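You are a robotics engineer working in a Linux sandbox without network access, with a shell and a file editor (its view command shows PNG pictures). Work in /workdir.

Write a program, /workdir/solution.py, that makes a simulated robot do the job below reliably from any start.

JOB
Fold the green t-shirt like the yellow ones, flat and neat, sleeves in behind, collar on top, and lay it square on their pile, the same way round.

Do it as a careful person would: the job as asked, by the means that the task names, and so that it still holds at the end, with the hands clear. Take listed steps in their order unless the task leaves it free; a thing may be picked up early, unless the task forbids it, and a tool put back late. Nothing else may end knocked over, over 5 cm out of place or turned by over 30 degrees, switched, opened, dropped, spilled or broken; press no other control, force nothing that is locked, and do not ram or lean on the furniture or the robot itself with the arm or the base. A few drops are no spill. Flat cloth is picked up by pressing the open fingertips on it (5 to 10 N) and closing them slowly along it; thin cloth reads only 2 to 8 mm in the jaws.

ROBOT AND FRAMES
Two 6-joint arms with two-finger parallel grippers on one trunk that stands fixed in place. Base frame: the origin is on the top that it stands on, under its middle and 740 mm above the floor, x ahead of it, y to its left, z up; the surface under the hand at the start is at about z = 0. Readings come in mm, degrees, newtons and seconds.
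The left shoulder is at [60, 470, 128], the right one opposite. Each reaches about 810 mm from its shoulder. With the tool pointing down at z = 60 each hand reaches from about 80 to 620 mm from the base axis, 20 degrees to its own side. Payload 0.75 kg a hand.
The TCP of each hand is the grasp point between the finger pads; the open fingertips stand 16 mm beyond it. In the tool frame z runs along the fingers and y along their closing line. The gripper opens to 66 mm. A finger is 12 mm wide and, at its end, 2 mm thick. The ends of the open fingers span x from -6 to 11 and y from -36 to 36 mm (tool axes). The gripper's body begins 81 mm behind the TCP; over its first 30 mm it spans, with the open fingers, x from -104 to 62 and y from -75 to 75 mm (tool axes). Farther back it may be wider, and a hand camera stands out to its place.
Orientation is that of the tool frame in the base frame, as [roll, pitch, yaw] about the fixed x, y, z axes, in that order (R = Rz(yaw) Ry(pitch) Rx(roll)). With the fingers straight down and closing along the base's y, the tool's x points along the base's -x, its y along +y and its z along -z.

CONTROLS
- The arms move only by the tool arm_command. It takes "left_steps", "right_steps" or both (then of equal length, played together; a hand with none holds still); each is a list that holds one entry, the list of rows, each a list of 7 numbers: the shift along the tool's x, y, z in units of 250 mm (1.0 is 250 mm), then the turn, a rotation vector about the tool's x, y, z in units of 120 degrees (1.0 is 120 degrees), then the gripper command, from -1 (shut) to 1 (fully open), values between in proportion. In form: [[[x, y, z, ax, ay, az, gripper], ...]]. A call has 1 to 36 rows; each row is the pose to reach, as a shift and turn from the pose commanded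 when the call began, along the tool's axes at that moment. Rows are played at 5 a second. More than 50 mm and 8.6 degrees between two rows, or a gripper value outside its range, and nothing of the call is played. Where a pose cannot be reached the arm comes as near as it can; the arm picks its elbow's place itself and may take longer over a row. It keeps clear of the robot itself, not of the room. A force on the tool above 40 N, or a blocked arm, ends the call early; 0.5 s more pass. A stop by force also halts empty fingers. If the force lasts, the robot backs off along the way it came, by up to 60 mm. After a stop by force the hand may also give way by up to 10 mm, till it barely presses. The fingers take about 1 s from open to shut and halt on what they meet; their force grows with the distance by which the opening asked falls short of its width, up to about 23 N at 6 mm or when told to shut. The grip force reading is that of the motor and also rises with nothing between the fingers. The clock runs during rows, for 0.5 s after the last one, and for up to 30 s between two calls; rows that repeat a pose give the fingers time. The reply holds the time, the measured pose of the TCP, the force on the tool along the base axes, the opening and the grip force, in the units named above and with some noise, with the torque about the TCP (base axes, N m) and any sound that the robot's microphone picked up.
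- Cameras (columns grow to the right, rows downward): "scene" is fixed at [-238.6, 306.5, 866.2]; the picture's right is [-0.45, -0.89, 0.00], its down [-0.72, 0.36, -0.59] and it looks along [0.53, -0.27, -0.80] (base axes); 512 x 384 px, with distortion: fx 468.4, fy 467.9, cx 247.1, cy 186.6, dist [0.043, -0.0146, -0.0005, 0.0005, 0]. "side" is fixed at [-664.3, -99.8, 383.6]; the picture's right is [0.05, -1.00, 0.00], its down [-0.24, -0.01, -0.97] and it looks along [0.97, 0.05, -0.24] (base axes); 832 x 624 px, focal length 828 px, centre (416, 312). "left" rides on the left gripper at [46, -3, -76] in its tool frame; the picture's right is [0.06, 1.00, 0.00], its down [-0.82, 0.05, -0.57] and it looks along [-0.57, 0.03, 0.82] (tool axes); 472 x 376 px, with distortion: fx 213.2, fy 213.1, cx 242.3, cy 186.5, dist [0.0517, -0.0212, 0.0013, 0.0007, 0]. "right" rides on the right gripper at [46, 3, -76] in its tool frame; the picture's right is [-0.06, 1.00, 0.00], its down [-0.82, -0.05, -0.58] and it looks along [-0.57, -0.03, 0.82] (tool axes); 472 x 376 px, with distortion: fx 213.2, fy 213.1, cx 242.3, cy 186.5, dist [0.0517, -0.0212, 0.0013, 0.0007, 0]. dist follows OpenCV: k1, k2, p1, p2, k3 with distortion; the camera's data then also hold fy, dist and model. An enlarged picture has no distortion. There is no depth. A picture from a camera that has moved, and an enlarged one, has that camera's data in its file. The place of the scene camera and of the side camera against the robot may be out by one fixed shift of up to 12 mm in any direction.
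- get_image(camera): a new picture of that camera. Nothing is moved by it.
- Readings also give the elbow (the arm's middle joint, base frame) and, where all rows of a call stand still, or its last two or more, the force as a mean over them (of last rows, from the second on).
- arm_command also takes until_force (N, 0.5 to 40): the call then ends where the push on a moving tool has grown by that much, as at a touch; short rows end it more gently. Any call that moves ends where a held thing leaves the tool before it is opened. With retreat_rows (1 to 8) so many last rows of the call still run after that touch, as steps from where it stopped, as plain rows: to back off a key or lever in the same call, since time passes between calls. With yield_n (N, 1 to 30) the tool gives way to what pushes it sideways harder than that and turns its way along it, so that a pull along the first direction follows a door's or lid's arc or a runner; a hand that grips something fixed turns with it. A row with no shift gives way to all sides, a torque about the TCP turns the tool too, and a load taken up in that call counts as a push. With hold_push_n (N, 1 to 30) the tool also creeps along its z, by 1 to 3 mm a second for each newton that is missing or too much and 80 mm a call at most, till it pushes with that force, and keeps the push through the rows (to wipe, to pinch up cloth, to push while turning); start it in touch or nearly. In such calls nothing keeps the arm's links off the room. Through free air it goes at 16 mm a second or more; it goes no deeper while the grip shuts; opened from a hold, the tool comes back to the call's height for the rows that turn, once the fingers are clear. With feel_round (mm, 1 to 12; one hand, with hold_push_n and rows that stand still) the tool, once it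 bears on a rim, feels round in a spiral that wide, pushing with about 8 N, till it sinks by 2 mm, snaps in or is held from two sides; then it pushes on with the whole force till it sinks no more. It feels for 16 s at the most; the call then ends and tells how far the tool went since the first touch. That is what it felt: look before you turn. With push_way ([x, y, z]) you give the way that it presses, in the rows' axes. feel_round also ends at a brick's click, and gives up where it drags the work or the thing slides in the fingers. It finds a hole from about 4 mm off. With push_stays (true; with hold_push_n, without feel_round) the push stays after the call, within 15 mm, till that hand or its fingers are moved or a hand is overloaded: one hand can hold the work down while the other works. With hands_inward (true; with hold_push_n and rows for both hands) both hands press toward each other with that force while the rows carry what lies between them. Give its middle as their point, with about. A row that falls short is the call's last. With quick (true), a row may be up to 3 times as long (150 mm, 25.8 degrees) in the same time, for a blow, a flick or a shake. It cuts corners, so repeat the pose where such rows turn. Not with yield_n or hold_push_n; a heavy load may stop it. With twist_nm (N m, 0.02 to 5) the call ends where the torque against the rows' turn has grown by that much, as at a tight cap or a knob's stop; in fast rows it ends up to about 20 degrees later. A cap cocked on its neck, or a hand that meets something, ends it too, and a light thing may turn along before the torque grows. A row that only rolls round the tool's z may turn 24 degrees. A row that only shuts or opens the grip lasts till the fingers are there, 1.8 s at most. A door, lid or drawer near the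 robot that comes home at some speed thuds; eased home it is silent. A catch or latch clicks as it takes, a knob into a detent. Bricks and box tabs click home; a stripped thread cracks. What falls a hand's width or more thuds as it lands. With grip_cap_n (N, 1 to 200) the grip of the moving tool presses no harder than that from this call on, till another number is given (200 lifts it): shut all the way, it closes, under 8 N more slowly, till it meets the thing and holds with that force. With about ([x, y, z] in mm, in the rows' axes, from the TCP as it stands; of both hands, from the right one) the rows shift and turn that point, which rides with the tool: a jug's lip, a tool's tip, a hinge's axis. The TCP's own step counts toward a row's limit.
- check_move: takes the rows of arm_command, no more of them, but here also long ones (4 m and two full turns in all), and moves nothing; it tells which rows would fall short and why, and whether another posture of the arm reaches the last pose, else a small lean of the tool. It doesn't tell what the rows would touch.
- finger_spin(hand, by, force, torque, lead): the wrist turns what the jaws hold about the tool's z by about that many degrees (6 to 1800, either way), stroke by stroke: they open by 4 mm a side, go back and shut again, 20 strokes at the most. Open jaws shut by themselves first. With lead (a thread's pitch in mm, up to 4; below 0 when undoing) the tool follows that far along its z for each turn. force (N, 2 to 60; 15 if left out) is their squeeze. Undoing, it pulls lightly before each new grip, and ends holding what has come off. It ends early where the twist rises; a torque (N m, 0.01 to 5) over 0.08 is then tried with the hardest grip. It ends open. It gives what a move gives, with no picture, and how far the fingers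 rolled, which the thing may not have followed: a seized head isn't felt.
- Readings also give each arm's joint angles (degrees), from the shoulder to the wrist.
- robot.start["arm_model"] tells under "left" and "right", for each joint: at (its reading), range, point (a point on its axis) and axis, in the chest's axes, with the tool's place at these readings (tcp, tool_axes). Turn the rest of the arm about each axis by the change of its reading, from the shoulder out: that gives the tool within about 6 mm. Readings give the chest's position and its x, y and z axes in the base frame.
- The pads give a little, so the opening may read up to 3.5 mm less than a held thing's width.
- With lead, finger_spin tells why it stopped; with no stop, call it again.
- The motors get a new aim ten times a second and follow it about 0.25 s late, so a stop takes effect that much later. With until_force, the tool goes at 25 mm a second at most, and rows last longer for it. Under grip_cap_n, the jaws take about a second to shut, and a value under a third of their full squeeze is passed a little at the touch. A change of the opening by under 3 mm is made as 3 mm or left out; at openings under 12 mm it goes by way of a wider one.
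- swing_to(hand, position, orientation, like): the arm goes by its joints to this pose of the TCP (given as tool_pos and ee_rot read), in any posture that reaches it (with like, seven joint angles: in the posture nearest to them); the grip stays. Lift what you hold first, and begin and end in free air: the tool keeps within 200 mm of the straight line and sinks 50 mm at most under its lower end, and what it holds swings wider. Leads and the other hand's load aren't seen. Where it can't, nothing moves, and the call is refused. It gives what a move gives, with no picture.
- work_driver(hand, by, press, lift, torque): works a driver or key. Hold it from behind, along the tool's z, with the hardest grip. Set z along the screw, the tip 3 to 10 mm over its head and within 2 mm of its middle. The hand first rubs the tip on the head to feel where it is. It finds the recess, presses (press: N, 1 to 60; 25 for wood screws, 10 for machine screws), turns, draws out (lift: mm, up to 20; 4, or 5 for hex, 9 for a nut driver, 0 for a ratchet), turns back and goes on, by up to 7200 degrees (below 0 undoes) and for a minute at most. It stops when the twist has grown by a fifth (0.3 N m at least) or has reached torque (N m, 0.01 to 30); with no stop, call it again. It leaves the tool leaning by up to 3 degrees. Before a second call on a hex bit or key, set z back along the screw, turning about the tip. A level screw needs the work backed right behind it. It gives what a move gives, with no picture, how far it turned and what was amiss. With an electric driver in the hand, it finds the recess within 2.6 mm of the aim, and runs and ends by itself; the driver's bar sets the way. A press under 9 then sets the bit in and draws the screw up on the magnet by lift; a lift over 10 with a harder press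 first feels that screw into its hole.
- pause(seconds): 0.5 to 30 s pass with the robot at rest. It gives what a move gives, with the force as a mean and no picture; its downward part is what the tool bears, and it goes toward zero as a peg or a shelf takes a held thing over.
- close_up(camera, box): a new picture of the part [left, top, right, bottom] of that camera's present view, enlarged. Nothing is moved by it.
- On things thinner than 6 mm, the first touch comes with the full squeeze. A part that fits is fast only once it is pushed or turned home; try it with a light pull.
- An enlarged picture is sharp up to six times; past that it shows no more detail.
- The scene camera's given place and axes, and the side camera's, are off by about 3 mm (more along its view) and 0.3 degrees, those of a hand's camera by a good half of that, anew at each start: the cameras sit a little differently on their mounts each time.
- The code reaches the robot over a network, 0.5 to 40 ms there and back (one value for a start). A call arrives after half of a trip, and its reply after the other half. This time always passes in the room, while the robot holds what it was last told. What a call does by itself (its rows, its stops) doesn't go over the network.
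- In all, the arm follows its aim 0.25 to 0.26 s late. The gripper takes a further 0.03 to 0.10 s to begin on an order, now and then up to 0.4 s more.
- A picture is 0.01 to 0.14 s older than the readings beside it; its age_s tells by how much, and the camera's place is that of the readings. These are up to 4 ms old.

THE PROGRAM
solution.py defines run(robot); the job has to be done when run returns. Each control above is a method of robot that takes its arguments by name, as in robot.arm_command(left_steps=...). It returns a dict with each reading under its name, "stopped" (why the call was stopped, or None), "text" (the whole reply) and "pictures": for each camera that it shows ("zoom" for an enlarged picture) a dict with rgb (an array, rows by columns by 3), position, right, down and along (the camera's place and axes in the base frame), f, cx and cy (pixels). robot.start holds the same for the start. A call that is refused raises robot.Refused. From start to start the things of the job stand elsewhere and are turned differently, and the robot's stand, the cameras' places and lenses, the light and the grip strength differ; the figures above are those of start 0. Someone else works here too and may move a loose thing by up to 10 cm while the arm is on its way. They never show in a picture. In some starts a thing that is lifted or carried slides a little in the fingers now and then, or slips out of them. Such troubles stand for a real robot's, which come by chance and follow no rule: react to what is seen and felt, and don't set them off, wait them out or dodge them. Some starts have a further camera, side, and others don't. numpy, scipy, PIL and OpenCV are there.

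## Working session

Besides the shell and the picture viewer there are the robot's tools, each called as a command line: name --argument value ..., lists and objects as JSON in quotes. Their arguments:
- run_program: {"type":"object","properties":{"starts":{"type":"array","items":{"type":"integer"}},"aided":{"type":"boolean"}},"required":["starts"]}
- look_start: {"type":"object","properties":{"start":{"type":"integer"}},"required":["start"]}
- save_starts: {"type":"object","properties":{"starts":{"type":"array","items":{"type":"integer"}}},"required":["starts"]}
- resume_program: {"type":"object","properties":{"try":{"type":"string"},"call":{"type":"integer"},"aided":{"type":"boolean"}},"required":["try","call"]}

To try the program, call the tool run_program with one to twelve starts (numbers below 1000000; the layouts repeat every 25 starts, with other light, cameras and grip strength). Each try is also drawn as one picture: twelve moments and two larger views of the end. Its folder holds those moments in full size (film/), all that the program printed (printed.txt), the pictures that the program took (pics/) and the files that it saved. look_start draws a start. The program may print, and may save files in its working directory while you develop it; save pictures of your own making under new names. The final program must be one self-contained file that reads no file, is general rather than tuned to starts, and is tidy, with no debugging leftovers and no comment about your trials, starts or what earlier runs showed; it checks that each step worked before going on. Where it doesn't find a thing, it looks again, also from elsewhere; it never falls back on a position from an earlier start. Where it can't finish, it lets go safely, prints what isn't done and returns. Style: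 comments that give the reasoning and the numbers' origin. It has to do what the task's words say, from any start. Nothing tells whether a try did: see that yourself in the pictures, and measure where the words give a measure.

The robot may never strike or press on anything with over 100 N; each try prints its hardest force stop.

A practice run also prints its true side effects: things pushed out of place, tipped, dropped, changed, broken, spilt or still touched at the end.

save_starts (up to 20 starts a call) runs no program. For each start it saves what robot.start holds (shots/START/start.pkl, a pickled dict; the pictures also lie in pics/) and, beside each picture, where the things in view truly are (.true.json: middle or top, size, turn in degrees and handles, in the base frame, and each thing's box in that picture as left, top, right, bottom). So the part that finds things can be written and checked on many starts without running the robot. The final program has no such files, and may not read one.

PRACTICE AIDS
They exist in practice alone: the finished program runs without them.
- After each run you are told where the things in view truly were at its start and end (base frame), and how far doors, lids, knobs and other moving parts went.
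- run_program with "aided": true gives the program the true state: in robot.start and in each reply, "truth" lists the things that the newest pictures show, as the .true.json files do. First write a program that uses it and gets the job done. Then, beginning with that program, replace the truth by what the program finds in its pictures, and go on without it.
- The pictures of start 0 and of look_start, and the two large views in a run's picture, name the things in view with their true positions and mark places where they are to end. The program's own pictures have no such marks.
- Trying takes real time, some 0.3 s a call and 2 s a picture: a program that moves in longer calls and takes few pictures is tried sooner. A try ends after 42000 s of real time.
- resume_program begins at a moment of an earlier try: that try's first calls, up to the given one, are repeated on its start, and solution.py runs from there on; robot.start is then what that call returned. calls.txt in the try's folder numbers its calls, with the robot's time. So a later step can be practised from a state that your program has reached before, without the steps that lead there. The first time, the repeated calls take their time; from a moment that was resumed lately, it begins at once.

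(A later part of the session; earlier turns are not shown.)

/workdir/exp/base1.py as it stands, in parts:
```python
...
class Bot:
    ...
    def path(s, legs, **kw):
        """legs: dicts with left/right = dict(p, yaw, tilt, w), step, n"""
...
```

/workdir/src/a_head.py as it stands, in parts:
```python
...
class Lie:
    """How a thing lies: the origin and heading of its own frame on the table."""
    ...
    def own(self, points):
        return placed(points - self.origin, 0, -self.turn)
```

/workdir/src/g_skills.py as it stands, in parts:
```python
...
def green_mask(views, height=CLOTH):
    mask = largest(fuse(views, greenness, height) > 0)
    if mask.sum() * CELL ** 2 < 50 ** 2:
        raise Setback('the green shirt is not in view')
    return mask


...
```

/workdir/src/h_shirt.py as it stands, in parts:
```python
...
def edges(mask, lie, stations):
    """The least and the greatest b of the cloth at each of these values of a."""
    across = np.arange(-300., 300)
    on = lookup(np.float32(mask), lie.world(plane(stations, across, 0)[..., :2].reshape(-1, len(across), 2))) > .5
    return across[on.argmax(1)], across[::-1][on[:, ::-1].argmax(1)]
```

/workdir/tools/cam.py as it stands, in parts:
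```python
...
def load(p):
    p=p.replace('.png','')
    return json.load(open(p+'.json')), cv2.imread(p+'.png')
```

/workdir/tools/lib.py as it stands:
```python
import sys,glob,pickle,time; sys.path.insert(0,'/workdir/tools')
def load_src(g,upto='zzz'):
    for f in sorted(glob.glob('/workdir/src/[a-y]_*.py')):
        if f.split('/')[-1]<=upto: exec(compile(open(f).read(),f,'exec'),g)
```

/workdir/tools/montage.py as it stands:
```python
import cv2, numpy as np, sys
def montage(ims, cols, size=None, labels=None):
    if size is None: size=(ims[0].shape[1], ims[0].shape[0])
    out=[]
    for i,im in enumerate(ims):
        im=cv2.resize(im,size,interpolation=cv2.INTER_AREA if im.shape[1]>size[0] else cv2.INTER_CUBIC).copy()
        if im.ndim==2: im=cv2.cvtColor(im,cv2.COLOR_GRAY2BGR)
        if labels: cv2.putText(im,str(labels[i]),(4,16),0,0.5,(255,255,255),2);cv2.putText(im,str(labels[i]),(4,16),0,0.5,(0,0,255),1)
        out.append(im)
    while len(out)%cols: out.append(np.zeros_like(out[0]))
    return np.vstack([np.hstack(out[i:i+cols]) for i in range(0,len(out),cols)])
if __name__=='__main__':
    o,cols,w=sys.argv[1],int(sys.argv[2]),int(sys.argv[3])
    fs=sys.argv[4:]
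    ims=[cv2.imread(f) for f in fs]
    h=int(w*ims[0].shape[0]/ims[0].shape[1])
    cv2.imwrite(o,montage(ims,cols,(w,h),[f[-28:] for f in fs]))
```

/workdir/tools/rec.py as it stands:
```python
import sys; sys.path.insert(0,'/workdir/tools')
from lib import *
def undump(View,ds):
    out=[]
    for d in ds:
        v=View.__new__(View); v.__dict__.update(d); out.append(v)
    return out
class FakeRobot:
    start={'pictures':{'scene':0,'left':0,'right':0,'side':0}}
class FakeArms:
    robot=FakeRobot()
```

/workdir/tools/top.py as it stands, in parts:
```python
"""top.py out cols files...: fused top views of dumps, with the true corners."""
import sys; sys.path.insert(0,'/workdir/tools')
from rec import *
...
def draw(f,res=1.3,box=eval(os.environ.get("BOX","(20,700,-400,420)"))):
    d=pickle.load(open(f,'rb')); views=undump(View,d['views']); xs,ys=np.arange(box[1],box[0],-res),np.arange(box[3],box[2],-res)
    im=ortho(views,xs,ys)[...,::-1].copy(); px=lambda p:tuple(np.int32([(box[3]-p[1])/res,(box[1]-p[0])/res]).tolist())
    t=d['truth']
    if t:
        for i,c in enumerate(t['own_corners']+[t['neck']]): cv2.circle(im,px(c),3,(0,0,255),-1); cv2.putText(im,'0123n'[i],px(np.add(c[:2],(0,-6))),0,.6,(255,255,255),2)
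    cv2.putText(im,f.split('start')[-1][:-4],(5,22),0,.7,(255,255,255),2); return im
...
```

View /workdir/view/sheet.jpg

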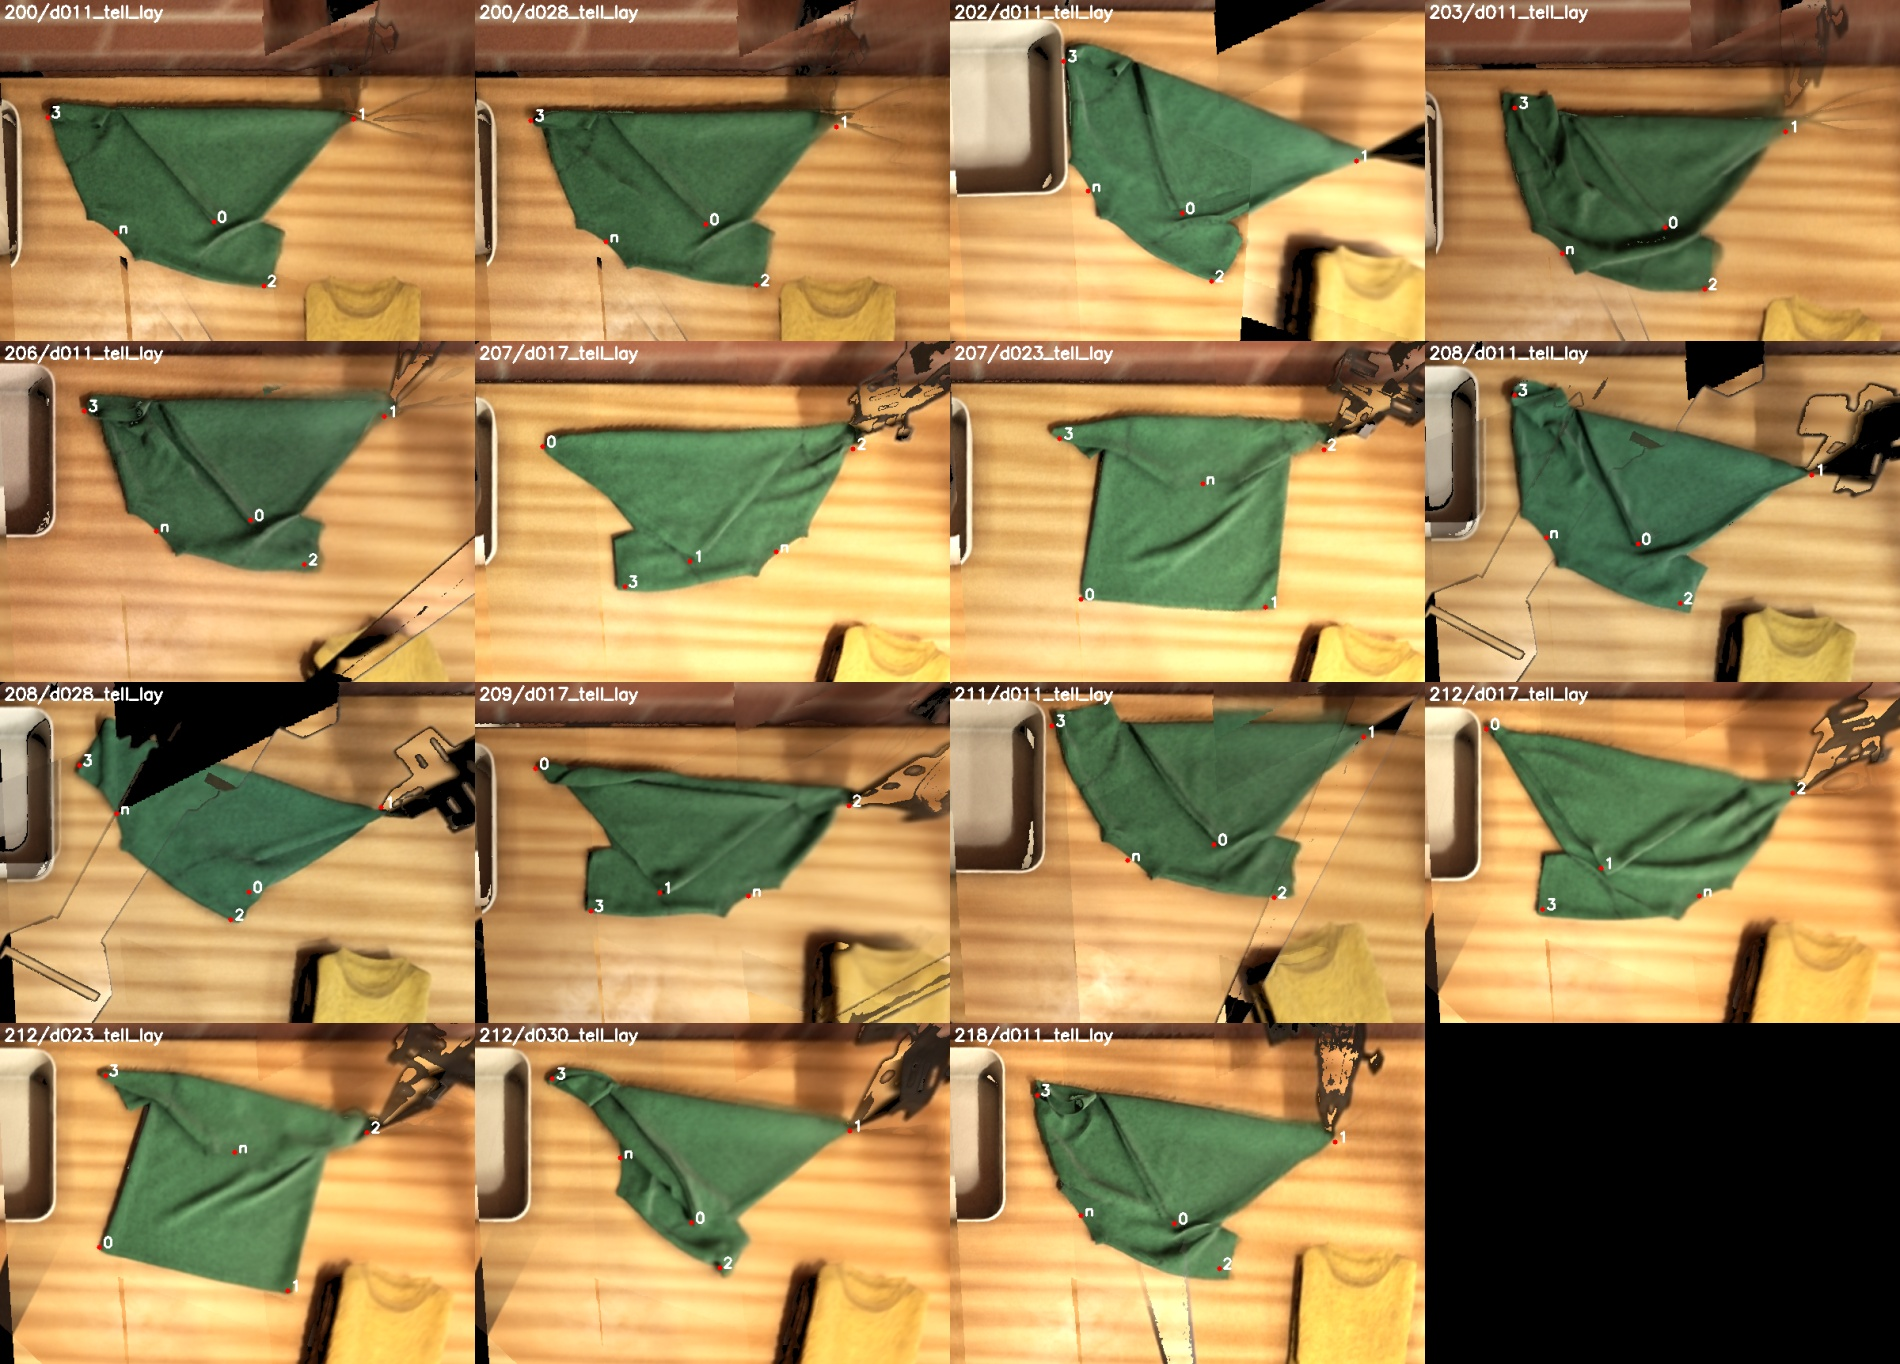

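```bash
cd /workdir; for s in 200 202 203 206 208 211 218 201 207 209 212; do echo $s; grep -A1 -E 'SNAP [0-9]+ trail' runs/012_start$s/log.txt | grep -v '^--' | sed -E 's/^ *//; s/POSES.*TIPS/TIPS/' | paste - - | cut -c1-200; done;  python3 - <<'E'
import sys,glob,cv2,re,numpy as np
sys.path.insert(0,'tools')
from montage import montage
ims=[]
for s in (200,203,206,211,218,208,201,207,209,212):
    for n in ('s004_trail','s005_trail'):
        im=cv2.imread(f'runs/012_start{s}/{n}.jpg'); im=im[:,832:] if im.shape[1]>900 else im; im=im.copy(); cv2.putText(im,f'{s} {n}',(8,30),0,1,(255,255,255),2); ims.append(im)
cv2.imwrite('view/sheet.jpg',montage(ims,4,(480,360)))
E
```

```text
200
SNAP 4 trail corners [[329, 7, 195], [354, -35, 39], [361, 14, 61], [351, -12, 549]] neck [336, -54, 296] open 0.11 top 553.0	TIPS [349.  -3. 544.] [ 382. -237.  343.]
SNAP 5 trail corners [[227, 122, 6], [344, -6, 2], [328, 51, 1], [105, 236, 256]] neck [123, 184, 26] open 0.32 top 273.0	TIPS [106. 243. 260.] [ 382. -238.  343.]
SNAP 21 trail corners [[275, -23, 315], [360, 0, 525], [366, -52, 247], [401, 115, 91]] neck [261, 19, 153] open 0.13 top 559.0	TIPS [384. 238. 344.] [357.  12. 540.]
SNAP 22 trail corners [[332, -328, 17], [349, -352, 256], [352, -276, 1], [408, -29, 1]] neck [314, -120, 4] open 0.23 top 285.0	TIPS [384. 238. 345.] [ 362. -337.  255.]
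202
SNAP 4 trail corners [[270, 2, 195], [223, -38, 43], [307, 23, 70], [224, -20, 533]] neck [214, 19, 285] open 0.14 top 537.0	TIPS [236. -19. 530.] [ 382. -243.  347.]
SNAP 5 trail corners [[255, 213, 11], [225, -9, 2], [277, 142, 1], [230, 330, 263]] neck [181, 306, 31] open 0.34 top 275.0	TIPS [240. 340. 262.] [ 382. -243.  348.]
SNAP 21 trail corners [[315, 93, 284], [408, 11, 534], [379, 6, 202], [453, -57, 45]] neck [307, 49, 105] open 0.12 top 538.0	TIPS [381. 240. 344.] [409.  14. 534.]
SNAP 22 trail corners [[447, -308, 4], [404, -340, 259], [376, -185, 9], [443, -170, 5]] neck [335, -77, 18] open 0.24 top 281.0	TIPS [381. 240. 344.] [ 405. -338.  256.]
203
SNAP 4 trail corners [[244, -3, 190], [217, -41, 34], [265, 47, 59], [234, -19, 535]] neck [189, 0, 285] open 0.14 top 547.0	TIPS [243.  -9. 538.] [ 383. -240.  348.]
SNAP 5 trail corners [[249, 163, 16], [249, -7, 2], [246, 97, 1], [244, 321, 253]] neck [209, 245, 43] open 0.3 top 268.0	TIPS [249. 337. 261.] [ 383. -240.  348.]
206
SNAP 4 trail corners [[348, -14, 179], [338, -52, 26], [386, 27, 50], [335, -23, 521]] neck [302, -2, 272] open 0.13 top 531.0	TIPS [347. -14. 525.] [ 382. -239.  344.]
SNAP 5 trail corners [[213, 113, 20], [326, -34, 2], [331, 85, 1], [85, 236, 251]] neck [151, 187, 17] open 0.35 top 268.0	TIPS [ 96. 244. 259.] [ 381. -239.  345.]
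208
SNAP 4 trail corners [[270, 17, 195], [229, -5, 45], [295, 85, 71], [248, 21, 538]] neck [218, 43, 292] open 0.13 top 543.0	TIPS [252.  29. 541.] [ 383. -238.  344.]
SNAP 5 trail corners [[283, 209, 17], [279, 18, 3], [274, 132, 1], [258, 369, 258]] neck [225, 356, 10] open 0.34 top 263.0	TIPS [256. 379. 260.] [ 383. -238.  344.]
SNAP 21 trail corners [[287, -2, 269], [388, -5, 549], [418, 4, 224], [430, 64, 42]] neck [347, -58, 110] open 0.12 top 549.0	TIPS [384. 238. 342.] [379.  11. 539.]
SNAP 22 trail corners [[381, -209, 15], [393, -351, 267], [334, -217, 1], [453, -38, 8]] neck [316, -137, 1] open 0.29 top 276.0	TIPS [383. 239. 343.] [ 384. -337.  257.]
211
SNAP 4 trail corners [[319, 32, 216], [238, 32, 58], [310, 67, 83], [241, 37, 539]] neck [213, 65, 300] open 0.13 top 546.0	TIPS [249.  39. 541.] [ 383. -238.  343.]
SNAP 5 trail corners [[286, 251, 17], [214, 68, 2], [293, 168, 1], [246, 385, 257]] neck [217, 387, 11] open 0.32 top 272.0	TIPS [255. 387. 258.] [ 383. -238.  343.]
SNAP 21 trail corners [[336, 106, 302], [402, 32, 518], [353, 12, 242], [380, -45, 90]] neck [305, 82, 144] open 0.11 top 539.0	TIPS [385. 238. 342.] [396.  22. 525.]
SNAP 22 trail corners [[361, -198, 51], [389, -340, 247], [353, -195, 21], [404, -157, 1]] neck [318, -119, 2] open 0.21 top 277.0	TIPS [385. 238. 342.] [ 392. -340.  257.]
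218
SNAP 4 trail corners [[307, 5, 199], [261, -12, 51], [325, 88, 81], [252, 0, 533]] neck [259, 12, 292] open 0.14 top 541.0	TIPS [258.   8. 539.] [ 382. -239.  344.]
SNAP 5 trail corners [[297, 212, 21], [275, 8, 2], [274, 168, 1], [260, 347, 254]] neck [227, 304, 32] open 0.32 top 270.0	TIPS [264. 357. 260.] [ 382. -239.  344.]
SNAP 21 trail corners [[237, 60, 269], [325, 41, 518], [323, -16, 204], [409, 77, 45]] neck [205, 20, 100] open 0.15 top 530.0	TIPS [383. 238. 344.] [320.  65. 523.]
SNAP 22 trail corners [[32, 13, 51], [30, -129, 264], [40, -92, 1], [324, -39, 18]] neck [154, -3, 4] open 0.33 top 270.0	TIPS [383. 238. 344.] [  15. -119.  251.]
201
SNAP 4 trail corners [[426, 18, 386], [361, 0, 203], [412, -74, 160], [322, -17, 517]] neck [385, 33, 291] open 0.11 top 547.0	TIPS [331.  -4. 538.] [ 384. -238.  344.]
SNAP 5 trail corners [[186, 269, 111], [184, 224, 2], [232, 94, 7], [78, 239, 234]] neck [155, 272, 13] open 0.17 top 274.0	TIPS [ 91. 245. 258.] [ 384. -238.  344.]
SNAP 12 trail corners [[344, -2, 544], [348, -93, 279], [352, 22, 102], [304, 54, 299]] neck [285, -95, 207] open 0.12 top 555.0	TIPS [334.  -0. 541.] [ 382. -239.  344.]
SNAP 13 trail corners [[99, 241, 254], [78, 139, 22], [259, 138, 1], [98, 295, 30]] neck [98, 109, 3] open 0.22 top 286.0	TIPS [ 89. 243. 257.] [ 382. -239.  344.]
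207
SNAP 4 trail corners [[333, 18, 368], [283, -57, 206], [217, -57, 155], [245, -12, 543]] neck [314, -37, 292] open 0.11 top 547.0	TIPS [258. -10. 537.] [ 382. -240.  346.]
SNAP 5 trail corners [[254, 399, 86], [283, 261, 2], [222, 140, 5], [256, 330, 262]] neck [272, 326, 6] open 0.17 top 270.0	TIPS [263. 340. 259.] [ 382. -240.  346.]
SNAP 10 trail corners [[394, -20, 64], [305, 35, 221], [361, 7, 528], [442, -48, 101]] neck [327, -26, 325] open 0.12 top 552.0	TIPS [379. 300. 332.] [368.  12. 542.]
SNAP 11 trail corners [[440, -50, 2], [329, -240, 1], [362, -339, 258], [461, -117, 4]] neck [342, -313, 24] open 0.25 top 266.0	TIPS [379. 300. 332.] [ 376. -338.  255.]
209
SNAP 4 trail corners [[368, -17, 398], [293, 48, 216], [264, -62, 165], [251, 9, 545]] neck [325, 6, 303] open 0.11 top 556.0	TIPS [258.   6. 544.] [ 383. -238.  343.]
SNAP 5 trail corners [[345, 412, 98], [276, 292, 1], [288, 150, 2], [262, 349, 263]] neck [305, 353, 13] open 0.17 top 271.0	TIPS [264. 355. 259.] [ 383. -238.  343.]
SNAP 10 trail corners [[386, 51, 37], [356, 3, 196], [398, 18, 495], [435, 55, 69]] neck [457, -25, 311] open 0.11 top 526.0	TIPS [382. 299. 331.] [394.  25. 513.]
SNAP 11 trail corners [[403, -7, 10], [351, -179, 12], [380, -349, 253], [435, -53, 1]] neck [402, -287, 21] open 0.24 top 266.0	TIPS [382. 299. 331.] [ 393. -337.  254.]
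212
SNAP 4 trail corners [[322, 59, 354], [314, 33, 192], [215, -32, 154], [261, 19, 541]] neck [328, -16, 291] open 0.12 top 544.0	TIPS [265.  21. 538.] [ 383. -238.  343.]
SNAP 5 trail corners [[273, 416, 76], [257, 273, 2], [262, 146, 1], [274, 361, 263]] neck [331, 334, 17] open 0.21 top 269.0	TIPS [272. 370. 258.] [ 383. -238.  343.]
SNAP 10 trail corners [[387, 79, 59], [437, -44, 209], [416, 22, 522], [447, 41, 74]] neck [494, -29, 305] open 0.13 top 537.0	TIPS [378. 303. 330.] [408.  24. 523.]
SNAP 11 trail corners [[384, 17, 5], [345, -239, 2], [412, -340, 252], [450, -55, 7]] neck [437, -287, 19] open 0.28 top 263.0	TIPS [379. 303. 331.] [ 406. -337.  255.]
```

View /workdir/view/sheet.jpg

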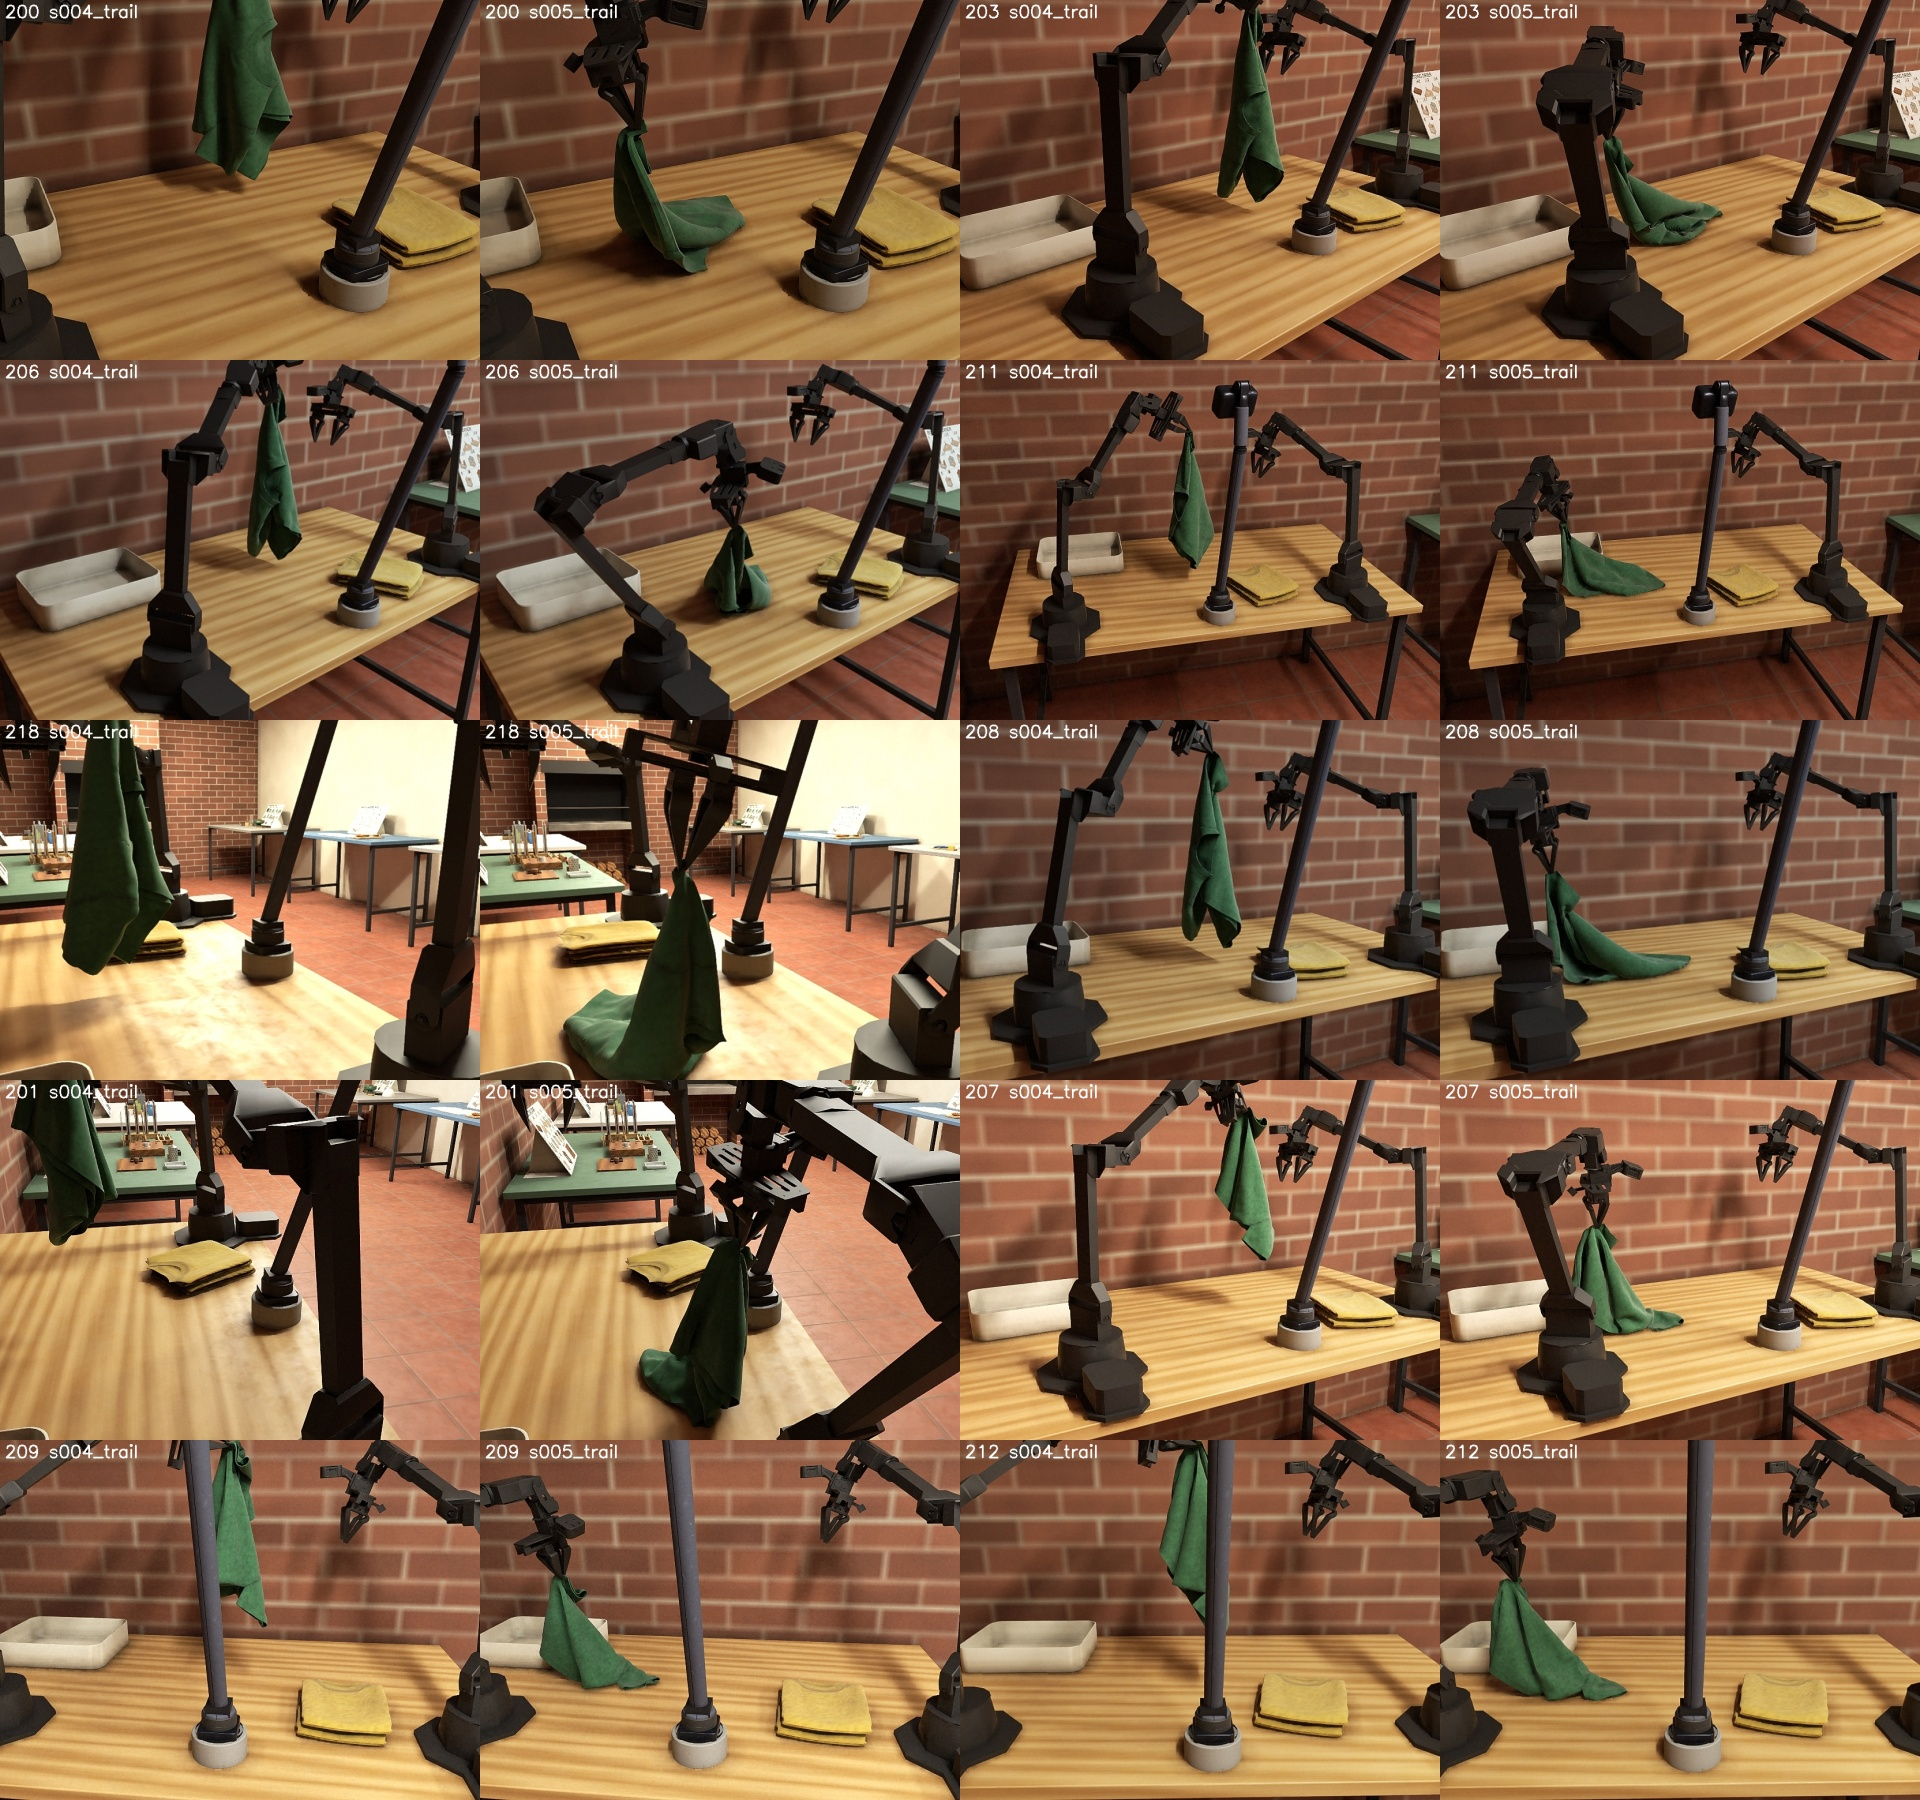

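```bash
cd /workdir; cat > /tmp/t.py <<'E'
import sys; sys.path.insert(0,'/workdir/tools')
from rec import *
load_src(globals())
np.set_printoptions(precision=0,suppress=True,linewidth=200)
for s in (206,203):
    d=pickle.load(open(f'/workdir/runs/012_start{s}/d024_find_strip.pkl','rb')); views=undump(View,d['views']); _,o,t=d['args'][0]; lie=Lie(o,t)
    for z in (4,10,15):
        mask=green_mask(views,z); st=np.arange(10.,420,30); lo,hi=edges(mask,lie,st); print(z,lo,hi,hi-lo)
    T=d['truth']; print({k:v for k,v in T.items()}); print(lie.own(np.array(T['own_corners']+[T['neck']])[:,:2]), lie.own(np.array(T['corners'])[:,:2])); print(d['pile'])
    d=pickle.load(open(f'/workdir/runs/012_start{s}/d017_find_ends.pkl','rb')); T=d['truth']
    for _,o,t in d['out']: print(Lie(o,t).own(np.array(T['own_corners']+[T['neck']])[:,:2]).round().tolist())
E
python3 /tmp/t.py; BOX="(330,620,80,370)" python3 tools/top.py view/sheet.jpg 3 runs/012_start206/d017* runs/012_start206/d019* runs/012_start206/d024*
```

```text
4 [-84. -85. -86. -87. -88. -93. -94. -93. -89. -88. -86. -85. -84. -80.] [67. 70. 70. 71. 73. 73. 73. 76. 75. 76. 78. 81. 83. 85.] [151. 155. 156. 158. 161. 166. 167. 169. 164. 164. 164. 166. 167. 165.]
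10 [-87. -88. -90. -91. -92. -91. -90. -90. -85. -83. -82. -81. -79. -76.] [71. 73. 72. 73. 74. 76. 76. 76. 76. 77. 80. 82. 85. 88.] [158. 161. 162. 164. 166. 167. 166. 166. 161. 160. 162. 163. 164. 164.]
15 [-89. -90. -93. -93. -93. -91. -88. -86. -84. -81. -79. -78. -77. -73.] [74. 76. 73. 75. 76. 76. 77. 78. 79. 79. 82. 84. 87. 88.] [163. 166. 166. 168. 169. 167. 165. 164. 163. 160. 161. 162. 164. 161.]
{'name': 'green t-shirt', 'centre': [367.0, 95.0, 7.0], 'corners': [[218.0, -94.0, 11.0], [577.0, 157.0, 9.0], [481.0, 269.0, 8.0], [133.0, 45.0, 7.0]], 'top_z': 25.0, 'own_corners': [[166.0, -1.0, 2.0], [178.0, -34.0, 2.0], [414.0, 207.0, 1.0], [500.0, 105.0, 7.0]], 'lies_open': 0.49, 'neck': [538.0, 197.0, 2.0]}
[[ -8.  15.]
 [-14. -20.]
 [311.  71.]
 [335. -60.]
 [414.   0.]] [[ -9. -92.]
 [427. -54.]
 [400.  91.]
 [-13.  71.]]
{'name': 'folded yellow t-shirt', 'centre': [111.0, -215.0, 31.0], 'size': [189.0, 229.0, 21.0], 'yaw': -67.0, 'tilt': 0, 'foot_top_z': [21.0, 42.0]}
[[-9.0, 151.0], [-13.0, -72.0], [250.0, 79.0], [330.0, 242.0], [410.0, -10.0]]
[[-2.0, 177.0], [-12.0, -45.0], [255.0, 100.0], [339.0, 261.0], [412.0, 7.0]]
4 [-89. -83. -84. -84. -87. -91. -91. -90. -90. -90. -89. -87. -78. -67.] [71. 75. 79. 78. 80. 79. 81. 96. 86. 80. 85. 88. 90. 71.] [160. 158. 163. 162. 167. 170. 172. 186. 176. 170. 174. 175. 168. 138.]
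10 [-88. -84. -86. -86. -89. -89. -89. -88. -88. -87. -85. -84. -74. -66.] [74. 76. 79. 78. 80. 81. 81. 90. 88. 80. 87. 88. 90. 71.] [162. 160. 165. 164. 169. 170. 170. 178. 176. 167. 172. 172. 164. 137.]
15 [-85. -82. -83. -84. -86. -87. -87. -86. -84. -85. -83. -82. -73. -62.] [74. 76. 79. 78. 81. 81. 81. 90. 88. 80. 87. 90. 90. 71.] [159. 158. 162. 162. 167. 168. 168. 176. 172. 165. 170. 172. 163. 133.]
{'name': 'green t-shirt', 'centre': [271.0, 128.0, 8.0], 'corners': [[108.0, -56.0, 2.0], [471.0, 140.0, 11.0], [401.0, 284.0, 3.0], [50.0, 102.0, 19.0]], 'top_z': 32.0, 'own_corners': [[99.0, 64.0, 2.0], [76.0, -15.0, 2.0], [260.0, 212.0, 1.0], [395.0, 215.0, 10.0]], 'lies_open': 0.49, 'neck': [468.0, 137.0, 2.0]}
[[ 17.  16.]
 [-37. -46.]
 [226.  82.]
 [349.  27.]
 [383. -74.]] [[-25. -97.]
 [387. -73.]
 [384.  87.]
 [-11.  71.]]
{'name': 'folded yellow t-shirt', 'centre': [60.0, -239.0, 31.0], 'size': [189.0, 229.0, 21.0], 'yaw': -103.0, 'tilt': 0, 'foot_top_z': [21.0, 42.0]}
[[-0.0, 155.0], [-42.0, -48.0], [250.0, 104.0], [307.0, 203.0], [385.0, -26.0]]
[[46.0, 139.0], [-17.0, -59.0], [289.0, 62.0], [356.0, 155.0], [410.0, -81.0]]
```

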